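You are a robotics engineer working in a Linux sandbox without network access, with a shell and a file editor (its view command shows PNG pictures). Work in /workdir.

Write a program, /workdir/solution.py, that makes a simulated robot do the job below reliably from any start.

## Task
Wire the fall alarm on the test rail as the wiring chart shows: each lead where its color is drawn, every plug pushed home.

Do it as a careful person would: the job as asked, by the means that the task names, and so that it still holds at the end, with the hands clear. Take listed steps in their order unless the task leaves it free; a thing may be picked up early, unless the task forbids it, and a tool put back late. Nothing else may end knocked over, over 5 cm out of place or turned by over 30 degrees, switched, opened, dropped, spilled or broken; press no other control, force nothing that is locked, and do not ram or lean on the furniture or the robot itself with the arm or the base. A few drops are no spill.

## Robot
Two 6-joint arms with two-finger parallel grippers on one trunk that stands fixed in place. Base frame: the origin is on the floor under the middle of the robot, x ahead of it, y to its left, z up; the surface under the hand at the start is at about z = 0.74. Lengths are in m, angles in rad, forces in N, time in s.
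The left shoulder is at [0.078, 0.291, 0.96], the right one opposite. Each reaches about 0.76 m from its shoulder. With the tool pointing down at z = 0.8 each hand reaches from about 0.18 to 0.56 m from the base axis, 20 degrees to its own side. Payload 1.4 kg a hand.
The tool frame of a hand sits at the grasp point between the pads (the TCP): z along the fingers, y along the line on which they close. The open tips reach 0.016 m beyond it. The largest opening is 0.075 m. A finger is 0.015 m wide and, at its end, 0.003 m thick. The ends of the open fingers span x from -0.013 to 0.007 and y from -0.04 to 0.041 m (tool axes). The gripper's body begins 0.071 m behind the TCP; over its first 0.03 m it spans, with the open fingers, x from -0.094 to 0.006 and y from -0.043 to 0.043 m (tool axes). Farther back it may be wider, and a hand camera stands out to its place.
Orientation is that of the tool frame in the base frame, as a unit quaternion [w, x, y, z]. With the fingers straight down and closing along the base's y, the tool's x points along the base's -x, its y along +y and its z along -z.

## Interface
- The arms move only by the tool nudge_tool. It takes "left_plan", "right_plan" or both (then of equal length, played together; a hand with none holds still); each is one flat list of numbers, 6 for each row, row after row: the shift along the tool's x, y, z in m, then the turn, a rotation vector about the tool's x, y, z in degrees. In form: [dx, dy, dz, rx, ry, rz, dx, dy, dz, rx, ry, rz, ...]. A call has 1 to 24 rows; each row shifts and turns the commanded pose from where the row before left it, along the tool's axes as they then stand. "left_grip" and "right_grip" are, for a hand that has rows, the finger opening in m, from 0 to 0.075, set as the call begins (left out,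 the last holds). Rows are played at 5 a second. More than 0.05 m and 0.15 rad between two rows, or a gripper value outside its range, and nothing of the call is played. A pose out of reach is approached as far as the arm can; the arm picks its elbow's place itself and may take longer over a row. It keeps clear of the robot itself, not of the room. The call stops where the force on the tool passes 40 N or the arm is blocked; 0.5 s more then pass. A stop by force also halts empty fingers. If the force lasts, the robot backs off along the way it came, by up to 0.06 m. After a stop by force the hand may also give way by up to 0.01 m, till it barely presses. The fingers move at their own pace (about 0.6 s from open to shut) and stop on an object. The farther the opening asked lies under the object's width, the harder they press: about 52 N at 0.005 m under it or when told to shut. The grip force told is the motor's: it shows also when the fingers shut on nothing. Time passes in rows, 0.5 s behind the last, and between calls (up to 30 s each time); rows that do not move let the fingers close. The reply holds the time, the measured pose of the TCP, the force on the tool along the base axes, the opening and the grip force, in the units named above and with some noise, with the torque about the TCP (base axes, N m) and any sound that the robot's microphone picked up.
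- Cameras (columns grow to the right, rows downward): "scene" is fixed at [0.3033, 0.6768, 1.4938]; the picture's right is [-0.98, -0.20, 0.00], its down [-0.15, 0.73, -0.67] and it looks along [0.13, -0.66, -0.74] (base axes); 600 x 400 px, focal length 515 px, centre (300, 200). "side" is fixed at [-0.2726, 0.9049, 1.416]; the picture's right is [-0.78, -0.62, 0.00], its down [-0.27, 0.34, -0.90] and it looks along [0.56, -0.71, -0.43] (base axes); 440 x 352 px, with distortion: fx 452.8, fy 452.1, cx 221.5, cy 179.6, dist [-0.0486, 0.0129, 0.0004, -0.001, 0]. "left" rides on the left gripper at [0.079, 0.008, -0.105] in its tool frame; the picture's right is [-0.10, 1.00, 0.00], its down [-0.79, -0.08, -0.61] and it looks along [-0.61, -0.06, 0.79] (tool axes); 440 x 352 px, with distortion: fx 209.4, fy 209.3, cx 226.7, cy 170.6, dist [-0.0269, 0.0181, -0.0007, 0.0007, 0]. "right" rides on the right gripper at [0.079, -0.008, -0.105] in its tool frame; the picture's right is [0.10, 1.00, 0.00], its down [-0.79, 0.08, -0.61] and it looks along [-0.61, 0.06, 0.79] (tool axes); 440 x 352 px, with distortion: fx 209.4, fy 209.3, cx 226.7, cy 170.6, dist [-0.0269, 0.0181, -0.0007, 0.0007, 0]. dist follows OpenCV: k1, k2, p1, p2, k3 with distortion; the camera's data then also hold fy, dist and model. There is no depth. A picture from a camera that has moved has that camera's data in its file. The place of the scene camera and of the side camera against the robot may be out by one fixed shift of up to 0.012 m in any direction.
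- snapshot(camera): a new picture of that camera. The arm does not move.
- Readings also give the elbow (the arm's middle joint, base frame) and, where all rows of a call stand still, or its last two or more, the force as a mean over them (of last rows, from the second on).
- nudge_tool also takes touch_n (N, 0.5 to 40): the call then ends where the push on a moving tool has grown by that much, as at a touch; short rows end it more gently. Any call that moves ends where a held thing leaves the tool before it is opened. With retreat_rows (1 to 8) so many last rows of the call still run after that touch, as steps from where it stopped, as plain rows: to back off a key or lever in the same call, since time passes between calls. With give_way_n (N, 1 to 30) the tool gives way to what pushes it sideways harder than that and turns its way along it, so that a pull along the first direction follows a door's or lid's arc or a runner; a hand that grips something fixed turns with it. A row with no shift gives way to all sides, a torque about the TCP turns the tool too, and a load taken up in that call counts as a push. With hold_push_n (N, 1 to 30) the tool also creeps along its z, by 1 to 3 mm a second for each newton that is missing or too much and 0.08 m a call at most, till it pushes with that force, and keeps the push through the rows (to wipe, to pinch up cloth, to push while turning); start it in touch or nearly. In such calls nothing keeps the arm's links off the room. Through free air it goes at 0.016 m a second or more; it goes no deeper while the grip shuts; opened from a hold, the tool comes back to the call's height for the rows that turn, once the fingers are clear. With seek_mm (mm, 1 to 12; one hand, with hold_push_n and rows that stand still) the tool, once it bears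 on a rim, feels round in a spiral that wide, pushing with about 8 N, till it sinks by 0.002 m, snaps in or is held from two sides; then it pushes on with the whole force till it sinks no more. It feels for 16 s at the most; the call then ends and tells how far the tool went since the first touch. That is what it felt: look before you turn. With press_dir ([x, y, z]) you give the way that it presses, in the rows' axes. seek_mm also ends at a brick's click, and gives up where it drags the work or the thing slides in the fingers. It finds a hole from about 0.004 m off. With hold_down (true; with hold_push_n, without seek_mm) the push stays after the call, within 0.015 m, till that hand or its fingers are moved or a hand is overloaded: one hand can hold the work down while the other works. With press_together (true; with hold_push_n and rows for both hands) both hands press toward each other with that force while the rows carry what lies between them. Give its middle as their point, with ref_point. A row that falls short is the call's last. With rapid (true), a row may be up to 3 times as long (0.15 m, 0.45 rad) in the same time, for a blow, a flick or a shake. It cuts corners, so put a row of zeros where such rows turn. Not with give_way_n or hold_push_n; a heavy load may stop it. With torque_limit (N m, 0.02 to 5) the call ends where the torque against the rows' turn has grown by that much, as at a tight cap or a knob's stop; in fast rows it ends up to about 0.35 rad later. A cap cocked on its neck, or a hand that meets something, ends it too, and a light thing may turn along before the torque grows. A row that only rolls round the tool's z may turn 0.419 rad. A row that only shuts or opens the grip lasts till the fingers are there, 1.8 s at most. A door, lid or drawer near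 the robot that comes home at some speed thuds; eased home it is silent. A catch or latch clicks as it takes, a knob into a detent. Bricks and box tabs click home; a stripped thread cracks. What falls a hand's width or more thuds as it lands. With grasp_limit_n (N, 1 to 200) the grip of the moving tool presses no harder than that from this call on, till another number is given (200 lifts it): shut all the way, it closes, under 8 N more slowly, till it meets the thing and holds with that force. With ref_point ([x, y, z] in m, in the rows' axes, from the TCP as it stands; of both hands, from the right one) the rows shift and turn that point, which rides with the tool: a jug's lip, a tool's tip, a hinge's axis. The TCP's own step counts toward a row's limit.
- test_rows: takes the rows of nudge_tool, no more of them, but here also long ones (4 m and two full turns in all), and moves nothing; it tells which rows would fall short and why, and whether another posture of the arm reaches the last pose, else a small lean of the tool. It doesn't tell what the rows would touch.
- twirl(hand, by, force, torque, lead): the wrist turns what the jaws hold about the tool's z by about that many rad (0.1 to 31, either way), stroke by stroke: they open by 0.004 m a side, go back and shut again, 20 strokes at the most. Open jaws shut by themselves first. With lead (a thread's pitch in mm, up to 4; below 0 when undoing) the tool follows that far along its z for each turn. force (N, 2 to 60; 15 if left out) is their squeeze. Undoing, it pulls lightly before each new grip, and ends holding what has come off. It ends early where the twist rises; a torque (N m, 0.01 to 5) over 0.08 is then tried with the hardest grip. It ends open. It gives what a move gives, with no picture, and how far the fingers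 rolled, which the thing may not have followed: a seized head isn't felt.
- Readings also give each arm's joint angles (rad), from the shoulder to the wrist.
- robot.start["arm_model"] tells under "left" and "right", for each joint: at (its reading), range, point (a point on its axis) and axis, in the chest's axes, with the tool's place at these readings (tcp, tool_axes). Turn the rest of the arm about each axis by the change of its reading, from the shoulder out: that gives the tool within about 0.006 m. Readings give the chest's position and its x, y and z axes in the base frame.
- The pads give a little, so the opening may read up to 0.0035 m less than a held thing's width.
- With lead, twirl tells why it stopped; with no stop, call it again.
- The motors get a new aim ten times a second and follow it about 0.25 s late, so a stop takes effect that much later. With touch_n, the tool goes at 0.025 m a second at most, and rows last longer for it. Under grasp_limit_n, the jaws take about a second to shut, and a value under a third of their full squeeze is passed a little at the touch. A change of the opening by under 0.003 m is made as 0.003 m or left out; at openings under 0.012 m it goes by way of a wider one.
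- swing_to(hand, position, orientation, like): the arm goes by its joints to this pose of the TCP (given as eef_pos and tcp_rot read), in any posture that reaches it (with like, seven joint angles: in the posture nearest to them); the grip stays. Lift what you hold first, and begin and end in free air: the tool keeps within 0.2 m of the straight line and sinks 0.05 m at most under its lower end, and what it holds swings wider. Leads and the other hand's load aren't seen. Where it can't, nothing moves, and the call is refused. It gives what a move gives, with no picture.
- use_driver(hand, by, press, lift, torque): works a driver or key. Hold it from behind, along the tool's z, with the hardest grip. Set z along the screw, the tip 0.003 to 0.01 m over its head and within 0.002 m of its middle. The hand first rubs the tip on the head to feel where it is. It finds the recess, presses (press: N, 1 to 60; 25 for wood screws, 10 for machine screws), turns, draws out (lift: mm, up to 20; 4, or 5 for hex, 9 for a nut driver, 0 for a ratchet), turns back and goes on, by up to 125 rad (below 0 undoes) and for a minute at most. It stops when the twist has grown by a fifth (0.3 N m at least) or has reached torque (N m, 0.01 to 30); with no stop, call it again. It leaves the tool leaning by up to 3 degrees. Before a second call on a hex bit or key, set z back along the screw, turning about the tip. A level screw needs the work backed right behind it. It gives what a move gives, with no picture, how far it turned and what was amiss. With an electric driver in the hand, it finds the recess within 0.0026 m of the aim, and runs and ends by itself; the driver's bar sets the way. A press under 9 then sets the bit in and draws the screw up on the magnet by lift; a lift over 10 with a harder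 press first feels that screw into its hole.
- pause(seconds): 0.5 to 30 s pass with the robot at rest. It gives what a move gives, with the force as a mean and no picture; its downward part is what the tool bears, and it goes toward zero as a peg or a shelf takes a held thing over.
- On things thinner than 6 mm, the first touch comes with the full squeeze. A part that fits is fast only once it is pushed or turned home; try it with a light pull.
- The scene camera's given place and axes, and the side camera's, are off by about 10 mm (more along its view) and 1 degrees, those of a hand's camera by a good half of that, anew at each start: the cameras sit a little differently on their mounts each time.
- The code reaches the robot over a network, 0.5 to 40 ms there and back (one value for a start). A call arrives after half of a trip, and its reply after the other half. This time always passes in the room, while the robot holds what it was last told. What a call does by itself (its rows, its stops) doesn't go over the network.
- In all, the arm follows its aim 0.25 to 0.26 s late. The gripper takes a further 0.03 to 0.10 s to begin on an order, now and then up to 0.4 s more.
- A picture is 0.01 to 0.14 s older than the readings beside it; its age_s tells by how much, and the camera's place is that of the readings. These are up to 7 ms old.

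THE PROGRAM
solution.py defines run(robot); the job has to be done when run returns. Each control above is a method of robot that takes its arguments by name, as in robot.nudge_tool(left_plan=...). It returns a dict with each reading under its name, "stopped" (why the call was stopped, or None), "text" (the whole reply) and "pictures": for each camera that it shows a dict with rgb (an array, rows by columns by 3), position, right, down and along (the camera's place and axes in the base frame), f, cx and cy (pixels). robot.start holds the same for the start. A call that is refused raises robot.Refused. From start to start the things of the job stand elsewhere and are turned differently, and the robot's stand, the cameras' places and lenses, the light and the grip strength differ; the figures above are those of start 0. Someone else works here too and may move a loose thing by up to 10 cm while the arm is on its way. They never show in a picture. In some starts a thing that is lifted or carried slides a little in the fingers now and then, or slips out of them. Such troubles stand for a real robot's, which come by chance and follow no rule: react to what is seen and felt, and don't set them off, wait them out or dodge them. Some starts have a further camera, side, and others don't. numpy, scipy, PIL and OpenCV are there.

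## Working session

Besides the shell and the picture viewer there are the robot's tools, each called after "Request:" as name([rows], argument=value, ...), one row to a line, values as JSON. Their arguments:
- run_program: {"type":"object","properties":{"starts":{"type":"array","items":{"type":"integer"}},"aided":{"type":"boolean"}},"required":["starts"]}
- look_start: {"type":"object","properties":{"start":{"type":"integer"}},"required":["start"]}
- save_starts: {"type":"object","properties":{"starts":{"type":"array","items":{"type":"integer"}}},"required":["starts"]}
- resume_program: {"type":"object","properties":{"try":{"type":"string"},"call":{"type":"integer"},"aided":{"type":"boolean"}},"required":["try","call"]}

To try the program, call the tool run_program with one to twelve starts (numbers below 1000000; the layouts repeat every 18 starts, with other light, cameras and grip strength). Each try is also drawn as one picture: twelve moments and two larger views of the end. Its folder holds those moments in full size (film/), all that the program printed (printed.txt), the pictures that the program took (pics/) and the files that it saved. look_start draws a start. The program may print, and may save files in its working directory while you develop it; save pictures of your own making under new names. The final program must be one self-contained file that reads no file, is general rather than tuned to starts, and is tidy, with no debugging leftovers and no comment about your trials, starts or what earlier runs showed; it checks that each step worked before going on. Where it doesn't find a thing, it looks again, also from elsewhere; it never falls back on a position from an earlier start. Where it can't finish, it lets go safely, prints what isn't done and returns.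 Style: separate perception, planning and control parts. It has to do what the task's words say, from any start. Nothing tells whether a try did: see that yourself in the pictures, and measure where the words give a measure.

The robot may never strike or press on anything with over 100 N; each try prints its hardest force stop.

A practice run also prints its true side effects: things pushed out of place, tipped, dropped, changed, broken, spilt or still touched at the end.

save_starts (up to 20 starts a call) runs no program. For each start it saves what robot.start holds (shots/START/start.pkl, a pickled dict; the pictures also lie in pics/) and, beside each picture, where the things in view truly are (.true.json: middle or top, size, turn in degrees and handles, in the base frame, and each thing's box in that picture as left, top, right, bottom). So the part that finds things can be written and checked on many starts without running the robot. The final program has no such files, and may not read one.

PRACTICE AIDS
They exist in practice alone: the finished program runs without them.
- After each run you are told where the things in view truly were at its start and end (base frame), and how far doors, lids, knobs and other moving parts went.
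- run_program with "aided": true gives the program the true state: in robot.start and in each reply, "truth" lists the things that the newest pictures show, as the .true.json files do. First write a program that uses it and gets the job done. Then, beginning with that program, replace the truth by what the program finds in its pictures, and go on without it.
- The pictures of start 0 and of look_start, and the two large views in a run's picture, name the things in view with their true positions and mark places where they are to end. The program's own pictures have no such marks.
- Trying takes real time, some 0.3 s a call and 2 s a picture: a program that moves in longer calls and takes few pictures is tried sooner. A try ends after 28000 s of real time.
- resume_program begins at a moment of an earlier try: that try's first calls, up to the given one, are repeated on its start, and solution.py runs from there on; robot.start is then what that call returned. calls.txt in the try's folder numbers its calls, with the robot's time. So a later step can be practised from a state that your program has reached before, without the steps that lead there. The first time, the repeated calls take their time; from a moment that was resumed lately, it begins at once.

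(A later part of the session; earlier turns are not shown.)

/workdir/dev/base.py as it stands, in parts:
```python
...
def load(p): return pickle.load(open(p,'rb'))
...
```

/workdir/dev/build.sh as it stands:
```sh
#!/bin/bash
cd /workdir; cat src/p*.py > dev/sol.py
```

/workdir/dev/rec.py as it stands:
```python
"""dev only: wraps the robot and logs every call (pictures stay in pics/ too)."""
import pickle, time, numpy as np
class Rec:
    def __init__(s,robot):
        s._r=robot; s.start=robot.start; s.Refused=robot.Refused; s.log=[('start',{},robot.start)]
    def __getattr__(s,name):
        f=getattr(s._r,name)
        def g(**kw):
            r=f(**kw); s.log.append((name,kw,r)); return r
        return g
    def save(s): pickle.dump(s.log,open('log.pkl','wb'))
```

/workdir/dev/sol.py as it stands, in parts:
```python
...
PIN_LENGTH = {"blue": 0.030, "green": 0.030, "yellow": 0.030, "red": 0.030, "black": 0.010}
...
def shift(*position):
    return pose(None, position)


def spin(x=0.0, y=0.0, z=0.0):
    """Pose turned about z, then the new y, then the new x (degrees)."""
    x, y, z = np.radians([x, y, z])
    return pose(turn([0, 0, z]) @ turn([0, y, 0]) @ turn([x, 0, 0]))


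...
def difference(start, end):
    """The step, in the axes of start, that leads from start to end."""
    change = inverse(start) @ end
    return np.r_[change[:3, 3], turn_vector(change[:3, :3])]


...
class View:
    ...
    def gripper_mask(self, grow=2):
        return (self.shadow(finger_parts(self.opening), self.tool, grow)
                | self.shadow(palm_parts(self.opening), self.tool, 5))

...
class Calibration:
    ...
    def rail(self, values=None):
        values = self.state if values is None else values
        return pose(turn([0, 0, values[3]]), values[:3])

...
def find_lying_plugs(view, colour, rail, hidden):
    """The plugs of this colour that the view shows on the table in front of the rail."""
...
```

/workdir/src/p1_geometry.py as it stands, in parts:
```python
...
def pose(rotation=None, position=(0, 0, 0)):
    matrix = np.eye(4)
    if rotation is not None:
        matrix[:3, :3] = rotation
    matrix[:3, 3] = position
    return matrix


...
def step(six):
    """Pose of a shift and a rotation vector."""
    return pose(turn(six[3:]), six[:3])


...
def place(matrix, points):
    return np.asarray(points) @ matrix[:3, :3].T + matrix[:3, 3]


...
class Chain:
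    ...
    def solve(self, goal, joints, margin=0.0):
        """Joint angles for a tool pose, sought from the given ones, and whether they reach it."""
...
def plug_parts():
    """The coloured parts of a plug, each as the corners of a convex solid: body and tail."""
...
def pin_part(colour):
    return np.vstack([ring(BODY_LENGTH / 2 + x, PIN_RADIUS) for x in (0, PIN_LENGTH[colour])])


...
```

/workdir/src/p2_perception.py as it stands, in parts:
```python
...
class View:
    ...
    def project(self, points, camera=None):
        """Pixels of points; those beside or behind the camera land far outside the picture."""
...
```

```bash
cd /workdir; cat solution.py; cat dev/base.py; cat dev/mont.py; ls /tmp/cal.pkl; python3 -c "
import json;print(json.dumps(json.load(open('shots/0/pics/000_scene.true.json')),indent=0)[:3000])" | tr -d '\n' | head -c 3000; ls shots/0 shots/0/pics
```

```text
import sys; sys.path.insert(0,'/workdir/dev')
from base import *
from rec import Rec
def run(robot):
    robot=Rec(robot)
    st=robot.start
    cmd={h:(np.array(st[h+'_eef_pos']),qR(st[h+'_tcp_rot'])) for h in('left','right')}
    def move(h,p,R,grip=None,still=2):
        p0,R0=cmd[h]; p=np.array(p,float)
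        rv=Rot.from_matrix(R0.T@R).as_rotvec()
        n=int(max(1,np.ceil(np.linalg.norm(p-p0)/0.03),np.ceil(np.linalg.norm(rv)/0.13)))
        rows=[];Rc=R0
        for i in range(n):
            rows+=list(Rc.T@(p-p0)/n)+list(np.degrees(rv/n)); Rc=Rc@Rot.from_rotvec(rv/n).as_matrix()
        rows+=[0]*6*still
        kw={h+'_plan':[float(x) for x in rows]}
        if grip is not None: kw[h+'_grip']=grip
        r=robot.nudge_tool(**kw); cmd[h]=(p,R)
        print('move',h,p,n,'clock',r['clock'],'err',np.round((np.array(r[h+'_eef_pos'])-p)*1000,1),np.round(np.degrees(Rot.from_matrix(qR(r[h+'_tcp_rot'])@R.T).as_rotvec()),2),r[h+'_wrist_force'],r['stopped'])
        return r
    rng=np.random.default_rng(1)
    move('right',[0.25,-0.42,1.0],toolR(0,0))
    for h,sg in (('left',1),('right',-1)):
        def go(x,y,z,yaw,tilt,lean=0,grip=None):
            move(h,[x,sg*y,z],toolR(sg*yaw,tilt,sg*lean),grip,still=2 if grip is None else 4); robot.snapshot(camera=h)
        go(0.30,0.2,1.0,0,10)
        for g in (0.05,0.03,0.015,0.0,0.075): go(0.27,0.35,0.9,0,0,grip=g)
        for y in (0.35,0.25,0.15,0.05): go(0.34,y,0.93,0,25)
        for y in (0.02,0.1,0.18,0.26,0.34): go(0.38,y,0.83,0,30)
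        for y in (0.34,0.26,0.18,0.1,0.02): go(0.42,y,0.80,0,30)
        for y in (0.05,0.15,0.25): go(0.33,y,0.81,0,20)
        go(0.36,0.25,0.83,-30,25); go(0.38,0.25,0.83,-60,25); go(0.38,0.25,0.82,-85,25); go(0.36,0.1,0.82,-85,25); go(0.36,0.1,0.82,-50,25)
        go(0.36,0.1,0.83,0,25); go(0.36,0.05,0.83,30,25); go(0.36,0.05,0.83,60,15);go(0.36,0.15,0.83,20,10,15);go(0.36,0.15,0.83,0,10,-15)
        go(0.3,0.3,0.92,0,0)
        move(h,[0.25,sg*0.42,1.0],toolR(0,0))
    robot.save()
import numpy as np, pickle, cv2, glob, os
from scipy.spatial.transform import Rotation as Rot
def qR(q): return Rot.from_quat([q[1],q[2],q[3],q[0]]).as_matrix()
def rv2R(v): return cv2.Rodrigues(np.asarray(v,float))[0]
def R2rv(R): return Rot.from_matrix(R).as_rotvec()
def toolR(yaw,tilt,lean=0):
    return rv2R([0,0,np.radians(yaw)])@rv2R([np.radians(lean),0,0])@rv2R([0,-np.radians(tilt),0])@np.diag([-1.,1,-1])
def T(R,p):
    M=np.eye(4);M[:3,:3]=R;M[:3,3]=p;return M
class Kin:
    J=[0,1,3,4,5,6]
    def __init__(s,start,h):
        m=start['arm_model'][h]; c=np.array(start['chest position'])
        s.at=np.array(m['at'])[s.J]; s.rng=np.array(m['range'])[s.J]
        s.pt=np.array(m['point'])[s.J]+c; s.ax=np.array(m['axis'])[s.J]; s.ax/=np.linalg.norm(s.ax,axis=1)[:,None]
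        R=np.array(m['tool_axes']).T; u,_,v=np.linalg.svd(R); s.T0=T(u@v,np.array(m['tcp'])+c)
    def fk(s,q,full=False):
        M=np.eye(4);P=[];A=[]
        for i in range(6):
            P.append(M[:3,:3]@s.pt[i]+M[:3,3]);A.append(M[:3,:3]@s.ax[i])
            R=rv2R(s.ax[i]*(q[i]-s.at[i])); M=M@T(R,s.pt[i]-R@s.pt[i])
        M=M@s.T0
        if not full: return M
        P=np.array(P);A=np.array(A)
        return M,np.hstack([np.cross(A,M[:3,3]-P),A]).T,P
    def ik(s,G,q0=None):
        q=s.at.copy() if q0 is None else q0.copy()
        for it in range(80):
            M,J,_=s.fk(q,True)
            e=np.r_[G[:3,3]-M[:3,3],0.2*R2rv(G[:3,:3]@M[:3,:3].T)]
            if np.linalg.norm(e)<1e-4: break
            J=J*np.r_[1,1,1,.2,.2,.2][:,None]
            d=np.linalg.solve(J.T@J+1e-4*np.eye(6),J.T@e); d*=min(1,0.4/np.abs(d).max())
            q=np.clip(q+d,s.rng[:,0],s.rng[:,1])
        return q,np.linalg.norm(e)
def load(p): return pickle.load(open(p,'rb'))
class Cam:
    def __init__(s,pic):
        s.rgb=pic['rgb']; s.p=np.array(pic['position'],float)
        R=np.array([pic['right'],pic['down'],pic['along']]).T; u,_,v=np.linalg.svd(R); s.R=u@v
        s.K=np.array([[pic['f'],0,pic['cx']],[0,pic.get('fy',pic['f']),pic['cy']],[0,0,1.]]); s.d=np.array(pic.get('dist',np.zeros(5)),float)
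        s.T=T(s.R,s.p)
    def proj(s,P,M=None):
        M=s.T if M is None else M
        Q=(np.asarray(P)-M[:3,3])@M[:3,:3]
        z=np.maximum(Q[...,2],1e-3); x=Q[...,0]/z; y=Q[...,1]/z; r=np.minimum(x*x+y*y,4)
        k1,k2,p1,p2,k3=s.d; g=1+r*(k1+r*(k2+r*k3))
        return np.stack([s.K[0,0]*(x*g+2*p1*x*y+p2*(r+2*x*x))+s.K[0,2],s.K[1,1]*(y*g+p1*(r+2*y*y)+2*p2*x*y)+s.K[1,2]],-1)
    def rays(s,uv):
        n=cv2.undistortPoints(np.asarray(uv,float).reshape(-1,1,2),s.K,s.d).reshape(-1,2)
        return np.c_[n,np.ones(len(n))]
def views(run):
    log=load(run+'/log.pkl'); out=[]; last=log[0][2]; n=0
    for i,(name,kw,r) in enumerate(log):
        if 'clock' in r: last=r
        if name=='snapshot':
            c=kw['camera']; v=Cam(r['pictures'][c]); v.hand=c; v.read=last; v.truth=r.get('truth'); v.i=i; out.append(v)
    return log[0][2],out
def hull_sd(uv,pix):
    h=cv2.convexHull(uv.astype(np.float32),returnPoints=False)[:,0]; a=uv[h]; e=np.roll(a,-1,0)-a
    n=np.c_[e[:,1],-e[:,0]]/np.maximum(np.hypot(*e.T),1e-9)[:,None]
    return (pix@n.T-(a*n).sum(1)).max(1)
def gn(f,x,sg,its=8,c=2.0,x0=None,eps=None):
    x0=np.zeros(len(x)) if x0 is None else x0; eps=np.minimum(sg*1e-2,1e-5) if eps is None else eps
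    for it in range(its):
        e=f(x); J=np.array([(f(x+np.eye(len(x))[i]*eps[i])-e)/eps[i] for i in range(len(x))]).T; w=1/(1+(e/c)**2)
        H=J.T@(J*w[:,None])+np.diag(1/sg**2); x=x-np.linalg.solve(H,J.T@(w*e)+(x-x0)/sg**2)
    return x,f(x),np.sqrt(np.diag(np.linalg.inv(H)))
import sys
from PIL import Image, ImageDraw
def mont(files,out,scale=1.0,cols=3,rot=True,crop=None):
    ims=[]
    for f in files:
        im=Image.open(f).convert('RGB')
        if rot and ('left' in f or 'right' in f): im=im.rotate(180)
        if crop: im=im.crop(crop)
        im=im.resize((int(im.width*scale),int(im.height*scale)),Image.BICUBIC)
        ImageDraw.Draw(im).text((3,3),f.split('/')[-1],fill=(255,0,255))
        ims.append(im)
    w=max(i.width for i in ims);h=max(i.height for i in ims)
    cols=min(cols,len(ims))
    W=Image.new('RGB',(w*cols,h*((len(ims)+cols-1)//cols)))
    for k,im in enumerate(ims): W.paste(im,((k%cols)*w,(k//cols)*h))
    W.save(out)
if __name__=='__main__':
    import argparse
    a=argparse.ArgumentParser(); a.add_argument('files',nargs='+'); a.add_argument('-o',default='/workdir/v/m.png'); a.add_argument('-s',type=float,default=1); a.add_argument('-c',type=int,default=3); a.add_argument('-n',action='store_true'); a.add_argument('-k',default=None)
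    a=a.parse_args(); mont(a.files,a.o,a.s,a.c,not a.n,tuple(map(int,a.k.split(','))) if a.k else None)
/tmp/cal.pkl
{"time_s": 0.0,"things": [{"name": "blue lead","centre": [0.247,0.218,0.743],"corners": [[0.184,0.276,0.741],[0.288,0.126,0.747],[0.327,0.157,0.747],[0.207,0.294,0.742]],"top_z": 0.748,"box": [347,260,430,362]},{"name": "blue plug","centre": [0.348,0.132,0.747],"size": [0.015,0.015,0.07],"yaw": -141.0,"tilt": 90,"foot_top_z": [0.74,0.755],"box": [326,242,349,273]},{"name": "blue plug","centre": [0.309,0.1,0.747],"size": [0.015,0.015,0.07],"yaw": -141.0,"tilt": 90,"foot_top_z": [0.74,0.755],"box": [350,232,374,262]},{"name": "green lead","centre": [0.463,0.295,0.743],"corners": [[0.437,0.375,0.742],[0.445,0.196,0.747],[0.495,0.199,0.747],[0.473,0.376,0.742]],"top_z": 0.748,"box": [224,275,275,386]},{"name": "green plug","centre": [0.497,0.166,0.747],"size": [0.015,0.015,0.07],"yaw": -176.0,"tilt": 90,"foot_top_z": [0.74,0.755],"box": [242,242,254,276]},{"name": "green plug","centre": [0.447,0.163,0.747],"size": [0.015,0.015,0.07],"yaw": -176.0,"tilt": 90,"foot_top_z": [0.74,0.755],"box": [271,245,282,280]},{"name": "yellow lead","centre": [0.303,-0.139,0.743],"corners": [[0.266,-0.21,0.742],[0.31,-0.217,0.742],[0.345,-0.048,0.747],[0.296,-0.039,0.747]],"top_z": 0.748,"box": [352,136,400,189]},{"name": "yellow plug","centre": [0.302,-0.006,0.747],"size": [0.015,0.015,0.07],"yaw": -10.0,"tilt": 90,"foot_top_z": [0.74,0.755],"box": [365,189,380,216]},{"name": "yellow plug","centre": [0.351,-0.015,0.747],"size": [0.015,0.015,0.07],"yaw": -10.0,"tilt": 90,"foot_top_z": [0.74,0.755],"box": [340,182,355,208]},{"name": "red lead","centre": [0.474,0.102,0.743],"corners": [[0.406,0.102,0.742],[0.504,0.016,0.748],[0.526,0.146,0.742],[0.446,0.153,0.742]],"top_z": 0.748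,"box": [235,195,309,261]},{"name": "red plug","centre": [0.492,-0.015,0.747],"size": [0.015,0.015,0.07],"yaw": 159.0,"tilt": 90,"foot_top_z": [0.74,0.755],"box": [264,173,286,197]},{"name": "red plug","centre": [0.446,0.003,0.747],"size": [0.015,0.015,0.07],"yaw": 159.0,"tilt": 90,"foot_top_z": [0.74,0.755],"box": [286,183,307,207]},{"name": "black lead","centre": [0.483,-0.235,0.743],"corners": [[0.46,-0.136,0.747],[0.466,-0.314,0.742],[0.502,-0.316,0.742],[0.51,-0.137,0.747]],"top_z": 0.748,"box": [281,93,317,144]},{"name": "black plug","centre": [0.461,-0.113,0.747],"size": [0.015,0.015,0.05],"yaw": -1.0,"tilt": 90,"foot_top_z": [0.74,0.755],"box": [296,144,306,161]},{"name": "black plug","centre": [0.511,-0.115,0.747],"size": [0.015,0.015,0.05],"yaw": -1.0,"tilt": 90,"foot_top_z": [0.74,0.755],"box": [273,140,283,158]}]}shots/0:
pics
start.pkl

shots/0/pics:
000_left.json
000_left.png
000_left.true.json
000_right.json
000_right.png
000_right.true.json
000_scene.json
000_scene.png
000_scene.true.json
000_side.json
000_side.png
000_side.true.json
```

View /workdir/start0/pics/000_scene.png

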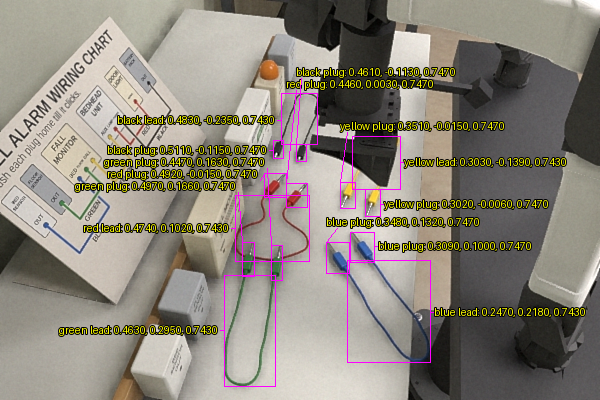

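```bash
cd /workdir; cat > dev/t_plug.py <<'E'
import sys,time; sys.path.insert(0,'/workdir/dev')
from sol import *
import sol,pickle
np.set_printoptions(suppress=True,linewidth=220,precision=2)
OUT=pickle.load(open('/tmp/cal.pkl','rb'))
def true_plugs(truth):
    out=[]
    for t in (truth['things'] if isinstance(truth,dict) else truth):
        if t['name'].endswith('plug'):
            c=t['name'].split()[0]; P=shift(*t['centre'])@spin(z=t['yaw']+90)
            out.append((c,P))
    return out
if __name__=='__main__':
  R=[]
  for run,cal,V in OUT:
    T=true_plugs(pickle.load(open(f'shots/{run}/start.pkl','rb')).get('truth') or __import__('json').load(open(f'shots/{run}/pics/000_scene.true.json')))
    for k,v in enumerate(V):
        if k%34<6: continue
        v.covers={}
        t=time.time(); hid=v.gripper_mask(2); line=f'{run} {k} m{len(v.marks)}'
        for c in PIN_LENGTH:
            for p in find_lying_plugs(v,c,cal.rail(),hid):
                ds=[difference(P,p.pose) for cc,P in T if cc==c]
                d=min(ds,key=lambda d:np.linalg.norm(d[:2])) if ds else np.full(6,9.)
                line+=' | %s %.1f %.1f %.0f m%.2f r%.0f'%(c[:3],d[0]*1e3,d[1]*1e3,np.degrees(d[5]),p.misfit,p.range*100)
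                R.append((run,k,c,d,p))
        print(line,'%.1fs'%(time.time()-t))
  pickle.dump(R,open('/tmp/plugs.pkl','wb'))
E
./dev/build.sh; python3 dev/t_plug.py 2>&1 | head -60 | cut -c1-330
```

```text
0 6 m19 | blu -14.1 -2.8 -1 m0.05 r34 | gre -12.0 -5.7 1 m0.03 r40 | gre -11.7 -4.9 0 m0.04 r37 | red -11.5 -7.2 0 m0.04 r50 | red -11.2 -7.1 -0 m0.04 r47 0.4s
0 7 m19 | blu -12.5 -3.6 0 m0.05 r29 | gre -10.4 -5.7 -0 m0.03 r37 | gre -10.0 -4.9 -1 m0.06 r34 | yel -11.9 5.3 -4 m0.07 r39 | red -9.9 -6.5 1 m0.05 r44 | red -9.7 -6.3 0 m0.04 r41 | bla 2.4 7.3 -3 m0.06 r52 | bla 2.2 7.6 0 m0.04 r49 0.4s
0 8 m27 | blu -6.1 -2.3 -0 m0.02 r27 | gre -4.6 -1.1 -1 m0.03 r37 | gre -4.8 0.3 0 m0.04 r33 | yel -14.6 -0.0 -2 m0.04 r32 | red -6.8 -0.6 1 m0.06 r40 | red -6.6 -0.4 0 m0.05 r36 | bla -2.6 3.3 -6 m0.05 r46 | bla -2.5 4.0 -0 m0.05 r43 0.4s
0 9 m18 | blu -9.4 -6.1 2 m0.02 r28 | gre -7.0 -6.0 -0 m0.03 r39 | gre -6.8 -5.1 0 m0.05 r35 | yel -14.3 4.2 -1 m0.03 r28 | red -6.7 -5.2 -0 m0.05 r37 | red -6.4 -4.9 0 m0.05 r33 | bla -0.4 6.9 -3 m0.12 r41 | bla -1.2 7.4 -1 m0.05 r38 0.4s
0 10 m9 | blu -3.0 -17.0 81 m0.05 r19 | gre -4.7 -9.1 -1 m0.07 r31 | gre -3.5 -8.0 -2 m0.06 r28 | yel -14.6 6.0 -1 m0.04 r17 | red -4.4 -8.3 -0 m0.04 r27 | red -4.3 -7.3 0 m0.04 r23 | bla 1.5 12.2 -4 m0.12 r31 | bla -0.9 11.6 -0 m0.07 r27 0.5s
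0 11 m11 | blu -10.6 -6.6 0 m0.03 r16 | gre -6.0 -7.8 0 m0.05 r24 | yel -11.7 6.3 -1 m0.05 r20 | red -6.9 -9.2 4 m0.03 r29 | red -7.0 -8.6 -1 m0.05 r24 | bla 3.4 12.9 -3 m0.06 r35 | bla 2.7 11.8 -1 m0.05 r31 0.5s
0 12 m14 | blu -13.3 -4.8 0 m0.06 r16 | gre -8.9 -9.2 2 m0.05 r27 | gre -8.6 -7.8 1 m0.06 r23 | red -9.9 -10.8 1 m0.04 r32 | red -9.7 -9.5 2 m0.04 r28 | bla 6.8 13.2 -2 m0.06 r40 0.5s
0 13 m8 | blu -15.6 -3.1 -1 m0.05 r19 | gre -11.3 -7.6 1 m0.05 r24 | gre -11.7 -8.5 0 m0.04 r28 | red -13.0 -13.2 -5 m0.07 r37 | red -12.2 -10.7 -1 m0.08 r33 | bla 340.3 -24.4 154 m0.18 r32 0.5s
0 14 m13 | gre -14.3 -9.4 1 m0.05 r31 | gre -13.9 -7.8 1 m0.05 r28 0.5s
0 15 m9 | gre -14.6 -10.0 2 m0.07 r28 | gre -14.7 -7.9 2 m0.06 r24 0.4s
0 16 m6 | gre -10.9 -8.0 2 m0.06 r20 | gre -11.2 -9.2 -3 m0.05 r24 | red -13.3 -14.8 -7 m0.07 r34 0.5s
0 17 m8 | gre -7.4 -10.0 2 m0.05 r22 | gre -7.2 -8.1 1 m0.06 r18 | red -9.5 -12.2 -0 m0.05 r28 | red -9.3 -10.3 2 m0.05 r24 | bla 6.4 15.5 -5 m0.06 r37 0.4s
0 18 m12 | gre -4.1 -8.5 -1 m0.06 r19 | gre -4.5 -9.3 3 m0.07 r24 | red -5.7 -10.3 2 m0.05 r25 | red -5.8 -9.1 2 m0.05 r20 | bla 3.9 15.1 -1 m0.07 r31 | bla 3.6 13.4 3 m0.06 r28 0.5s
0 19 m7 | gre -2.5 -10.3 -4 m0.09 r27 | gre -2.6 -8.6 -1 m0.07 r23 | red -2.8 -9.0 2 m0.04 r22 | red -2.9 -7.7 0 m0.04 r18 | bla -0.4 14.7 -1 m0.10 r27 | bla -0.9 12.9 -3 m0.07 r23 0.5s
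0 20 m4 | blu -9.6 -10.4 -1 m0.04 r19 | blu -11.3 -8.5 -0 m0.05 r16 | gre -2.6 -9.1 3 m0.05 r28 | yel -16.8 8.1 -1 m0.04 r19 | yel -16.5 6.7 -1 m0.04 r16 | red -2.4 -9.2 1 m0.04 r26 | red -3.2 -10.8 1 m0.05 r30 | bla -1.8 14.2 -2 m0.07 r31 | bla -3.1 15.2 -6 m0.09 r35 | bla 464.3 -31.7 -51 m0.18 r47 0.6s
0 21 m0 | blu -12.1 -7.8 -1 m0.04 r18 | blu -13.1 -5.8 0 m0.05 r16 | gre -6.4 -11.1 -0 m0.05 r31 | gre -6.3 -9.7 -2 m0.05 r26 | yel -13.1 8.0 -1 m0.06 r25 | yel -13.3 5.7 5 m0.11 r23 | red -6.7 -5.5 -29 m0.19 r30 | red -4.8 21.8 -120 m0.19 r32 | bla 2.1 13.5 -4 m0.06 r41 | bla 1.6 12.8 0 m0.06 r37 0.7s
0 22 m4 | blu -15.1 -6.3 1 m0.05 r21 | blu -16.3 -4.3 -2 m0.05 r21 | gre -8.3 -13.0 -7 m0.05 r31 | red -9.3 -10.1 -4 m0.15 r35 | red -9.8 -16.5 -12 m0.12 r39 | bla 6.3 15.7 4 m0.04 r47 | bla 338.3 -26.2 153 m0.14 r36 0.6s
0 23 m6 | blu -16.6 -1.6 -1 m0.04 r24 | blu -15.9 -3.9 -3 m0.05 r23 | gre -12.2 -9.8 -0 m0.06 r30 | gre -11.8 -8.2 0 m0.05 r27 | yel -9.7 8.4 2 m0.10 r37 | yel -9.1 6.7 2 m0.11 r35 | red -11.1 -9.7 -7 m0.02 r37 | bla 6.6 12.4 5 m0.10 r48 | bla -228.3 -32.4 -148 m0.09 r72 | bla 5.3 10.5 -11 m0.09 r50 | bla 332.1 -25.5 -75 m0.19 r
0 24 m4 | blu -16.4 1.2 -1 m0.04 r28 | blu -15.7 -0.7 -1 m0.04 r25 | gre -13.6 -5.3 0 m0.06 r26 | gre -13.8 -6.3 -1 m0.07 r28 | yel -11.3 4.5 2 m0.13 r39 | yel -13.9 5.3 -175 m0.08 r40 | red -14.8 -10.0 -2 m0.07 r41 | red -14.6 -9.2 -0 m0.06 r38 0.6s
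0 25 m3 | blu -15.3 0.6 1 m0.04 r26 | blu -15.8 3.0 2 m0.08 r29 | gre -14.1 -5.7 0 m0.06 r26 | gre -13.3 -3.3 2 m0.04 r25 | yel -12.2 4.5 4 m0.10 r42 | red -15.2 -8.3 -2 m0.03 r41 | red -14.9 -7.9 1 m0.06 r38 0.5s
0 26 m0 | blu -11.3 -2.2 -1 m0.03 r18 | blu -10.6 -3.7 -1 m0.04 r16 | yel -17.1 3.7 1 m0.11 r29 | red -8.2 -6.6 1 m0.04 r30 | red -8.3 -6.1 0 m0.05 r27 | bla 194.6 289.7 -165 m0.17 r25 | bla 211.9 273.1 -168 m0.17 r23 | bla 226.6 260.9 10 m0.16 r22 | bla -1.6 5.8 -4 m0.04 r38 0.5s
0 27 m3 | blu -13.4 -3.8 -1 m0.04 r16 | blu -12.1 -5.5 -1 m0.02 r15 | gre -8.3 -9.7 -0 m0.04 r25 | gre -8.1 -7.8 0 m0.05 r21 | yel -12.2 5.9 -3 m0.10 r26 | yel -12.8 5.2 1 m0.10 r25 | red -9.5 -10.7 -1 m0.05 r31 | red -9.1 -9.4 -0 m0.05 r27 | bla 5.4 13.4 -3 m0.09 r40 | bla 4.3 11.7 3 m0.08 r37 | bla -88.8 265.9 -79 m0.20 r42 0.
0 28 m9 | blu -11.1 -7.6 -1 m0.04 r17 | blu -11.9 -6.4 2 m0.02 r15 | gre -6.9 -8.7 -21 m0.04 r30 | gre -6.9 -8.2 -12 m0.09 r26 | yel -14.0 7.4 -1 m0.05 r22 | yel -14.0 6.3 -4 m0.06 r19 | red -5.4 -9.1 5 m0.02 r26 | red -5.4 -9.4 -17 m0.03 r31 | bla 2.8 14.3 -6 m0.10 r37 | bla 0.9 13.0 -0 m0.06 r33 0.7s
0 29 m9 | blu -9.3 -8.9 -1 m0.04 r22 | blu -10.2 -7.2 -0 m0.04 r19 | gre -4.1 -10.2 -2 m0.06 r33 | gre -5.1 -9.2 8 m0.04 r30 | yel -16.4 6.5 -1 m0.02 r17 | red -2.4 -8.9 0 m0.04 r27 | red -2.7 -7.5 -0 m0.04 r24 | bla -2.6 14.0 -2 m0.08 r30 | bla -3.3 12.1 2 m0.04 r27 0.6s
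0 30 m0 | blu -10.3 -6.4 -1 m0.05 r22 | blu -9.8 -7.8 -1 m0.05 r25 | gre -3.8 -9.7 -3 m0.08 r33 | gre -3.7 -7.7 -1 m0.07 r30 | yel -16.1 5.7 -4 m0.02 r17 | red -2.8 -7.6 0 m0.05 r25 | red -2.9 -6.2 1 m0.04 r22 0.4s
0 31 m0 | blu -12.2 -6.5 -1 m0.04 r19 | blu -12.9 -5.0 -0 m0.02 r17 | gre -7.5 -9.6 -2 m0.05 r29 | gre -7.1 -7.8 -1 m0.04 r25 | red -6.1 -10.5 2 m0.05 r29 | red -6.1 -9.3 -1 m0.04 r25 0.4s
0 32 m6 | blu -11.9 -6.3 -0 m0.04 r19 | blu -12.9 -4.7 -0 m0.04 r18 | gre -7.1 -9.1 1 m0.05 r29 | gre -7.1 -7.7 -0 m0.03 r25 | yel -13.3 7.1 -1 m0.06 r27 | yel -12.8 6.0 -1 m0.06 r25 | red -6.6 -8.7 1 m0.02 r29 | red -6.8 -9.3 0 m0.02 r33 | bla 2.5 12.6 -4 m0.06 r41 | bla 1.8 11.9 1 m0.06 r38 0.6s
0 33 m7 | blu -14.9 -4.8 -1 m0.05 r34 | blu -14.1 -5.7 -1 m0.05 r33 | yel -13.4 7.7 -1 m0.07 r44 | yel -14.3 7.1 -3 m0.05 r42 | red -8.3 -8.5 -1 m0.05 r49 | red -8.1 -8.3 -0 m0.05 r45 | bla 0.2 9.7 -4 m0.05 r57 | bla 1.2 10.5 -1 m0.07 r54 0.5s
0 40 m15 | red -4.3 -3.2 -2 m0.09 r51 | red -6.3 -4.1 7 m0.06 r50 | bla -6.8 6.9 1 m0.06 r45 | bla -7.5 6.8 -0 m0.04 r42 0.3s
0 41 m18 | gre -9.5 -8.5 15 m0.06 r57 | yel -17.7 3.3 -1 m0.04 r36 | red -4.9 -3.9 -1 m0.07 r45 | red -4.9 -3.5 -1 m0.08 r44 | bla -5.0 7.1 -2 m0.05 r41 | bla -5.8 7.0 -1 m0.04 r37 0.4s
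0 42 m20 | gre -9.0 -5.9 -3 m0.07 r50 | gre -7.9 -4.9 -0 m0.07 r47 | yel -14.3 2.3 -0 m0.04 r31 | yel -14.1 2.0 -1 m0.01 r30 | red -8.8 -4.0 1 m0.06 r40 | red -8.3 -3.5 0 m0.06 r38 | bla -0.2 4.9 -3 m0.06 r38 | bla -1.7 5.0 -1 m0.05 r35 0.5s
0 43 m22 | blu -9.9 -6.7 -0 m0.03 r34 | blu -10.3 -5.8 1 m0.02 r31 | gre -7.9 -6.7 -1 m0.05 r44 | gre -7.0 -5.9 -0 m0.06 r41 | yel -15.0 4.3 -0 m0.03 r28 | red -7.1 -5.4 1 m0.05 r37 | red -6.8 -5.0 1 m0.05 r35 | bla -1.0 7.1 -1 m0.10 r38 | bla -1.9 7.6 1 m0.05 r35 0.5s
0 44 m14 | gre -6.2 -9.2 -1 m0.08 r34 | gre -4.5 -7.8 -2 m0.06 r31 | yel -15.1 4.8 -1 m0.04 r17 | red -5.1 -7.8 0 m0.04 r28 | red -4.8 -6.7 1 m0.05 r24 | bla 4.2 10.9 -3 m0.17 r30 | bla -1.2 10.1 1 m0.06 r26 0.6s
0 45 m15 | gre -3.6 -9.9 -6 m0.11 r39 | yel -17.3 4.5 -1 m0.04 r18 | red -2.8 -6.1 -1 m0.07 r26 | red -1.9 -6.1 5 m0.04 r29 | bla -4.0 12.0 -7 m0.16 r28 | bla -3.8 9.8 -2 m0.07 r24 0.6s
0 46 m10 | red -0.9 -6.5 -2 m0.07 r33 | red -1.3 -5.0 -2 m0.08 r31 | bla -7.0 10.0 -3 m0.04 r25 | bla -15.0 12.3 -3 m0.09 r29 | bla 156.1 -34.1 -88 m0.18 r40 0.4s
0 47 m7 | red 1.1 -5.6 -2 m0.10 r38 | bla -9.1 11.6 0 m0.10 r32 | bla -9.9 10.5 -2 m0.06 r29 0.3s
0 48 m9 | bla -12.2 11.8 1 m0.08 r37 | bla -12.8 10.4 -1 m0.07 r34 0.2s
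0 49 m4 | bla -15.6 12.6 5 m0.12 r33 | bla -18.2 10.9 -0 m0.12 r30 | bla -64.1 -37.8 74 m0.18 r34 0.2s
0 50 m6 | red 2.7 -5.0 -2 m0.10 r35 | bla -12.2 12.4 10 m0.14 r28 | bla -11.6 10.6 -1 m0.05 r25 0.3s
0 51 m7 | red 0.4 -6.1 -3 m0.08 r29 | red -0.3 -4.2 -2 m0.10 r28 | bla -7.9 10.5 -3 m0.06 r21 | bla -18.2 11.6 -0 m0.13 r25 | bla -90.4 -30.1 129 m0.17 r27 0.5s
0 52 m13 | gre -7.6 -11.6 11 m0.10 r37 | yel -17.6 3.5 -2 m0.04 r15 | red -2.3 -7.3 -3 m0.06 r25 | red -2.0 -5.4 -1 m0.08 r23 | bla -3.8 10.9 -3 m0.16 r24 | bla -4.1 9.7 -2 m0.06 r20 0.6s
0 53 m6 | gre -4.5 -9.8 -4 m0.11 r31 | gre -2.8 -7.7 -6 m0.08 r28 | yel -14.5 4.6 -8 m0.04 r12 | red -4.6 -8.1 1 m0.04 r23 | red -4.4 -6.3 1 m0.06 r19 | bla 6.8 11.0 -3 m0.17 r25 | bla -0.6 9.7 -2 m0.07 r21 | bla -9.2 11.5 -4 m0.15 r25 0.6s
0 54 m3 | blu -10.7 -4.0 -26 m0.05 r27 | gre -6.0 -10.3 -4 m0.09 r38 | gre -4.9 -8.5 -1 m0.07 r35 | yel -15.1 5.5 -1 m0.03 r19 | yel -14.5 4.4 -1 m0.03 r16 | red -4.7 -9.0 0 m0.04 r31 | red -3.6 -13.9 60 m0.09 r27 | bla 6.0 13.0 157 m0.11 r31 | bla 466.0 -25.8 -38 m0.16 r55 0.7s
0 55 m3 | gre -3.5 -10.4 -9 m0.12 r45 | yel -18.5 4.9 -1 m0.03 r23 | yel -17.8 3.9 -1 m0.03 r21 | red -1.9 -6.2 -1 m0.07 r32 | bla -5.6 13.0 -2 m0.12 r32 | bla -5.8 10.3 -2 m0.06 r28 | bla -218.0 -36.7 -108 m0.15 r40 0.5s
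0 56 m0 | red 1.5 -6.6 -3 m0.08 r40 | red 0.5 -5.2 -2 m0.11 r38 0.3s
0 57 m3 | blu -7.3 -10.9 -3 m0.05 r48 | blu -9.7 -9.7 6 m0.06 r45 | gre -5.8 -7.0 -10 m0.12 r55 | yel -21.8 3.6 -3 m0.05 r33 | yel -21.3 2.7 0 m0.05 r33 | bla -11.9 11.4 1 m0.11 r35 | bla -10.9 9.5 -0 m0.05 r32 0.6s
0 58 m7 | yel -21.4 1.0 2 m0.05 r37 | yel 194.7 -105.8 -6 m0.14 r57 | bla -10.8 7.8 -1 m0.02 r33 0.5s
0 59 m3 | blu -13.3 -5.2 168 m0.06 r51 | yel -20.3 0.4 -180 m0.02 r38 | yel -22.5 0.5 2 m0.06 r37 | red -6.2 -2.3 13 m0.15 r41 0.5s
0 60 m0 | blu -9.8 -6.6 -4 m0.07 r39 | blu -11.3 -5.0 -4 m0.10 r37 | gre -5.1 -3.3 -2 m0.12 r43 | yel -18.9 1.4 1 m0.04 r24 | yel -17.9 1.3 -0 m0.04 r25 | red -2.5 -2.4 -2 m0.11 r29 | red -2.6 -2.5 4 m0.07 r29 | bla -3.2 257.1 178 m0.16 r24 0.7s
0 61 m3 | blu -9.8 -6.2 -2 m0.05 r34 | gre -11.2 -4.9 170 m0.08 r45 | gre -5.4 -5.8 -9 m0.11 r43 | yel -17.8 2.6 0 m0.03 r23 | yel -18.8 3.4 -1 m0.05 r23 | red -1.5 -4.7 -2 m0.09 r31 | red -3.1 -3.5 -2 m0.10 r30 | bla -8.1 11.3 -2 m0.10 r26 | bla -7.8 9.4 -1 m0.07 r23 0.7s
0 62 m11 | gre -3.8 -10.0 -4 m0.10 r41 | gre -4.0 -8.1 -4 m0.07 r38 | yel -17.4 4.8 -1 m0.03 r20 | yel -16.5 3.9 -3 m0.02 r18 | red -2.9 -6.1 0 m0.06 r28 | bla -4.1 11.6 -4 m0.09 r30 | bla -4.7 10.2 -0 m0.05 r26 0.6s
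0 63 m6 | yel -14.5 5.1 -1 m0.04 r18 | red -5.1 -8.0 1 m0.04 r29 | red -5.1 -6.9 -0 m0.04 r25 | bla -0.3 11.8 -0 m0.16 r32 | bla -0.9 10.2 0 m0.08 r28 0.3s
0 64 m0 | yel -14.9 3.9 -1 m0.03 r19 | yel -14.7 3.3 -0 m0.03 r17 | red -4.9 -6.8 -0 m0.04 r26 | red -5.1 -5.4 0 m0.04 r23 | bla -307.2 263.9 -77 m0.08 r49 | bla -1.1 9.0 1 m0.06 r28 0.4s
0 65 m0 | yel -18.0 4.5 -0 m0.03 r20 | red -2.1 -6.0 0 m0.05 r30 | red -2.1 -5.2 1 m0.05 r27 0.2s
0 66 m6 | gre -3.2 -8.6 -5 m0.11 r46 | gre -2.2 -7.2 -4 m0.10 r43 | yel -18.4 4.1 -1 m0.04 r24 | yel -17.7 3.4 -1 m0.03 r24 | red -2.7 -4.3 -2 m0.09 r32 | bla -6.3 10.2 -3 m0.07 r30 | bla -6.8 8.7 -1 m0.04 r27 0.5s
0 67 m3 | gre -8.2 -7.4 7 m0.05 r62 | yel -19.4 3.6 -1 m0.05 r41 | yel -18.7 3.3 -1 m0.05 r41 | red -4.0 -3.2 -1 m0.09 r50 | red -4.1 -3.0 -1 m0.09 r48 | bla -85.0 267.7 -144 m0.15 r30 0.6s
3 6 m15 | gre -18.7 1.9 1 m0.03 r43 | gre -18.3 3.1 1 m0.04 r40 0.2s
3 7 m18 | blu -16.6 5.9 0 m0.04 r32 | gre -16.6 2.2 2 m0.03 r39 | gre -16.4 3.1 1 m0.04 r36 | red -22.1 3.5 -0 m0.04 r53 | red -20.5 3.8 -3 m0.06 r51 0.4s
3 8 m24 | blu -16.8 6.5 3 m0.04 r28 | gre -24.5 -1.1 3 m0.04 r37 | gre -21.7 0.7 4 m0.05 r33 | yel 4.3 -12.1 3 m0.05 r40 | yel 1.1 -13.3 -1 m0.04 r37 | red -30.1 14.8 3 m0.05 r46 | red -26.8 16.0 3 m0.04 r43 0.4s
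3 9 m18 | blu -13.1 5.3 1 m0.04 r27 | gre -14.0 2.6 1 m0.03 r37 | gre -13.4 3.7 1 m0.05 r34 | yel -4.4 -3.5 -1 m0.04 r34 | yel -4.2 -4.7 -0 m0.04 r31 | red -18.7 3.7 -0 m0.05 r40 | red -18.0 4.8 -0 m0.04 r37 | bla 7.3 -6.0 1 m0.06 r44 | bla 7.9 -7.3 1 m0.06 r43 0.5s
```

```bash
cd /workdir; cat > dev/ba3.py <<'E'
import sys,time; sys.path.insert(0,'/workdir/dev')
from t_plug import *
import json
from scipy.optimize import least_squares
from scipy.sparse import lil_matrix
R=pickle.load(open('/tmp/plugs.pkl','rb'))
TP={run:true_plugs(json.load(open(f'shots/{run}/pics/000_scene.true.json'))) for run,_,_ in OUT}
views=[]
for ri,(run,cal,V) in enumerate(OUT):
    for k,v in enumerate(V):
        obs=[]
        for r,kk,c,d,p in R:
            if r==run and kk==k and p.misfit<0.075 and abs(np.degrees(d[5]))<4 and np.linalg.norm(d[:2])<0.03:
                P=min([P for cc,P in TP[run] if cc==c],key=lambda P:np.linalg.norm((P@shift(-0.01,0,0))[:3,3]-p.pose[:3,3]))
                P=P.copy(); P[2,3]=0.7475
                obs.append((c,P,v.project(p.pose[:3,3])))
        if len(v.marks)+len(obs)>=8 and len(v.marks)>=3: views.append((ri,k,v,obs))
print(len(views))
M0=np.c_[np.zeros(len(MARKS)),MARKS[:,:2]]
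nM=len(M0)
def unpack(x): return x[:2],x[2:11].reshape(3,3),x[11:11+3*nM].reshape(-1,3),x[11+3*nM:].reshape(-1,6)
def resv(i,off,rails,dM,dv):
    ri,k,v,obs=views[i]; cam=v.pose@step(dv[i]); rail=OUT[ri][1].rail()@step([rails[ri,0],rails[ri,1],0,0,0,rails[ri,2]])
    idx=np.array(list(v.marks)); sp=np.where((idx<10)[:,None],[0.12,0.12],[0.6,0.18])
    e=((v.project(place(rail,(M0+dM)[idx]),cam)-np.array(list(v.marks.values())))/sp).ravel()
    ep=[(v.project(place(P,[off[int(c=='black')],0,0]),cam)-px)/0.5 for c,P,px in obs]
    return np.r_[e,np.ravel(ep),dv[i]/np.r_[[.02]*3,[.05]*3]]
def f(x):
    off,rails,dM,dv=unpack(x)
    return np.concatenate([resv(i,off,rails,dM,dv) for i in range(len(views))]+[dM.ravel()/0.02,[dM[:10,0].mean()*1e5,dM[:10,1].mean()*1e5,(dM[:10,0]*SOCKET_Y).sum()*1e5]])
x=np.zeros(11+3*nM+6*len(views)); x[0]=-0.01
n=len(f(x)); S=lil_matrix((n,len(x)),dtype=int); r=0
for i in range(len(views)):
    m=len(resv(i,*unpack(x))); S[r:r+m,:11+3*nM]=1; S[r:r+m,11+3*nM+6*i:11+3*nM+6*i+6]=1; r+=m
S[r:,11:11+3*nM]=1
from scipy.optimize._numdiff import approx_derivative,group_columns
G=group_columns(S)
for it in range(6):
    e=f(x); J=approx_derivative(f,x,'2-point',abs_step=1e-6,sparsity=(S,G)).toarray(); w=1/(1+(e/2)**2)
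    H=J.T@(J*w[:,None]); x-=np.linalg.solve(H+1e-3*np.eye(len(x)),J.T@(w*e)); print(it,np.median(abs(e)),np.sqrt(np.mean(np.minimum(e**2,9))))
sd=np.sqrt(np.diag(np.linalg.inv(H)))
off,rails,dM,dv=unpack(x); print('off',off*1e3,'rails',rails*[1e3,1e3,57.3])
for m,d,s in zip(M0,dM,unpack(sd)[2]): print(m*1e3,d*1e3,s*1e3)
for ri in range(3): print(OUT[ri][1].state[:4], np.mean([np.r_[views[i][2].pose[:3,:3]@dv[i,:3]*1e3,views[i][2].pose[:3,:3]@dv[i,3:]*57.3] for i in range(len(views)) if views[i][0]==ri],0))
pickle.dump((x,[(ri,k,v.pose@step(dv[i])) for i,(ri,k,v,o) in enumerate(views)],M0+dM),open('/tmp/ba3.pkl','wb'))
E
time python3 dev/ba3.py
```

```text
Traceback (most recent call last):
  File "/workdir/dev/ba3.py", line 6, in <module>
    R=pickle.load(open('/tmp/plugs.pkl','rb'))
                  ~~~~^^^^^^^^^^^^^^^^^^^^^^^
FileNotFoundError: [Errno 2] No such file or directory: '/tmp/plugs.pkl'

real	0m0.676s
user	0m0.494s
sys	0m0.328s
```

```bash
cd /workdir; python3 dev/t_plug.py > /tmp/tp.txt 2>&1; tail -3 /tmp/tp.txt | cut -c1-200; time python3 dev/ba3.py
```

```text
14 65 m0 | red -14.2 -3.2 0 m0.03 r25 | red -13.6 -1.2 1 m0.03 r21 | bla 5.4 2.7 3 m0.06 r25 | bla 4.6 0.3 1 m0.05 r22 0.3s
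14 66 m8 | yel -10.5 0.8 0 m0.04 r25 | yel -10.8 0.5 1 m0.03 r24 | red -15.0 -1.5 1 m0.05 r25 | red -19.1 -1.0 7 m0.19 r29 | bla 4.7 3.1 -179 m0.04 r24 | bla 4.5 0.5 -0 m0.05 r21 0.4s
14 67 m6 | yel -11.0 0.6 0 m0.05 r42 | yel -15.9 0.8 1 m0.12 r40 | red -15.6 -2.3 1 m0.06 r44 | red -15.2 -0.8 2 m0.06 r41 0.3s
126
0 2.5969194049819087 2.2267633587409397
1 0.2557043224799019 0.7642394084771094
2 0.21084144816347816 0.49536335890515126
3 0.2048870230608044 0.4857400993248103
4 0.2068182520595485 0.4849891659064909
5 0.20646837854172873 0.4840533070293352
off [-11.61  -0.99] rails [[ 3.31  3.45  0.21]
 [-0.08  8.4   0.99]
 [-0.34 -6.51 -0.89]]
[  0. 365.   0.] [0.11 0.07 2.87] [0.13 0.19 0.19]
[  0. 270.   0.] [-0.05  0.12  3.14] [0.08 0.1  0.14]
[  0. 156.   0.] [-0.03  0.22  3.4 ] [0.06 0.07 0.1 ]
[  0. 110.   0.] [-0.05  0.22  3.52] [0.06 0.07 0.09]
[ 0. 64.  0.] [-0.05  0.23  3.61] [0.06 0.07 0.08]
[  0. -64.   0.] [0.07 0.13 3.86] [0.07 0.06 0.08]
[   0. -110.    0.] [0.01 0.05 3.99] [0.07 0.06 0.08]
[   0. -156.    0.] [-0.   -0.01  4.1 ] [0.07 0.06 0.09]
[   0. -280.    0.] [-0.01 -0.31  4.39] [0.09 0.12 0.12]
[   0. -405.    0.] [ 0.02 -0.72  4.74] [0.14 0.29 0.2 ]
[  0.  366.   41.3] [ 0.25 -0.09  2.96] [0.36 0.28 0.21]
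[  0.  365.1  30.1] [ 0.26 -0.15  3.  ] [0.34 0.29 0.22]
[  0.  365.8  16.3] [0.37 0.02 2.96] [0.3  0.27 0.21]
[  0.  269.3  41.3] [ 0.48 -0.15  3.17] [0.27 0.24 0.16]
[  0.  270.3  30. ] [ 0.43 -0.24  3.26] [0.25 0.21 0.16]
[  0.  270.8  16.3] [0.58 0.04 3.09] [0.21 0.17 0.15]
[  0.  156.5  67.6] [ 0.16 -0.02  3.49] [0.37 0.32 0.2 ]
[ 0.  86.3 68.2] [0.75 0.57 3.56] [0.43 0.37 0.21]
[  0.  109.6  43.6] [ 0.15 -0.21  3.63] [0.39 0.35 0.22]
[  0.  157.1  16.1] [0.56 0.25 3.41] [0.14 0.13 0.11]
[  0.  108.8  16.2] [0.52 0.37 3.49] [0.14 0.14 0.1 ]
[ 0.  65.4 15.5] [0.44 0.27 3.66] [0.15 0.13 0.1 ]
[  0.  -85.8  68.1] [0.92 0.51 3.85] [0.41 0.36 0.22]
[   0.  -154.8   68.4] [0.44 0.39 4.25] [0.35 0.33 0.17]
[   0.  -110.7   44. ] [0.54 0.48 3.95] [0.26 0.25 0.14]
[  0.  -63.6  15.9] [0.58 0.18 3.9 ] [0.15 0.13 0.1 ]
[   0.  -111.2   16.1] [0.65 0.27 3.97] [0.15 0.13 0.1 ]
[   0.  -156.7   16.3] [0.6  0.26 4.09] [0.16 0.14 0.11]
[   0.  -279.9   41.3] [ 0.69 -0.32  4.45] [0.25 0.22 0.15]
[   0.  -279.7   30. ] [ 0.43 -0.19  4.53] [0.21 0.2  0.14]
[   0.  -278.4   15.9] [ 0.7  -0.26  4.33] [0.19 0.18 0.14]
[   0.  -404.2   41.4] [ 0.71 -0.78  4.84] [0.52 0.49 0.32]
[   0.  -404.2   30.1] [ 0.37 -0.47  4.92] [0.36 0.38 0.24]
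[   0.  -404.3   16.2] [ 0.46 -0.71  4.85] [0.32 0.36 0.23]
[ 0.53  0.02  0.78 -0.  ] [ 2.18  2.96  4.14 -0.15  0.04  0.3 ]
[ 0.53 -0.03  0.78 -0.02] [-3.24  0.85  3.16 -0.15 -0.2   0.22]
[0.48 0.03 0.78 0.01] [-0.9  -0.7   3.15 -0.15 -0.35 -0.4 ]
real	0m16.408s
user	0m17.284s
sys	0m0.220s
```

```bash
cd /workdir; cat > dev/t_zoom.py <<'E'
import sys,time; sys.path.insert(0,'/workdir/dev')
from t_plug import *
R=pickle.load(open('/tmp/plugs.pkl','rb'))
VV={run:V for run,c,V in OUT}
tiles=[]
for col in PIN_LENGTH:
    L=sorted([r for r in R if r[2]==col and r[4].misfit<0.07 and abs(r[3][5])<0.1 and np.linalg.norm(r[3][:2])<0.03],key=lambda r:r[4].range)[:4]
    for run,k,c,d,p in L:
        v=VV[run][k]; u=v.project(place(p.pose,[0.005,0,0])); x0,y0=int(u[0])-40,int(u[1])-28; s=4
        im=cv2.copyMakeBorder(v.rgb.astype(np.uint8),60,60,60,60,0)[y0+60:y0+116,x0+60:x0+140]
        im=cv2.resize(im,None,fx=s,fy=s,interpolation=cv2.INTER_CUBIC)
        if len(tiles)%2:
          for part in plug_parts()+[pin_part(c)]:
            h=cv2.convexHull((((v.project(place(p.pose,part))-[x0,y0]+0.5)*s-0.5)*8).astype(np.int32)); cv2.polylines(im,[h],True,(255,0,255),1,cv2.LINE_AA,3)
        im=np.ascontiguousarray(im[::-1,::-1]); cv2.putText(im,f'{run} {k} r{p.range:.2f}',(2,12),0,0.4,(0,0,0)); tiles.append(im)
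cv2.imwrite('v/m.png',np.vstack([np.hstack(tiles[i:i+4]) for i in range(0,20,4)])[...,::-1])
E
python3 dev/t_zoom.py
```

```text
(no output)
```

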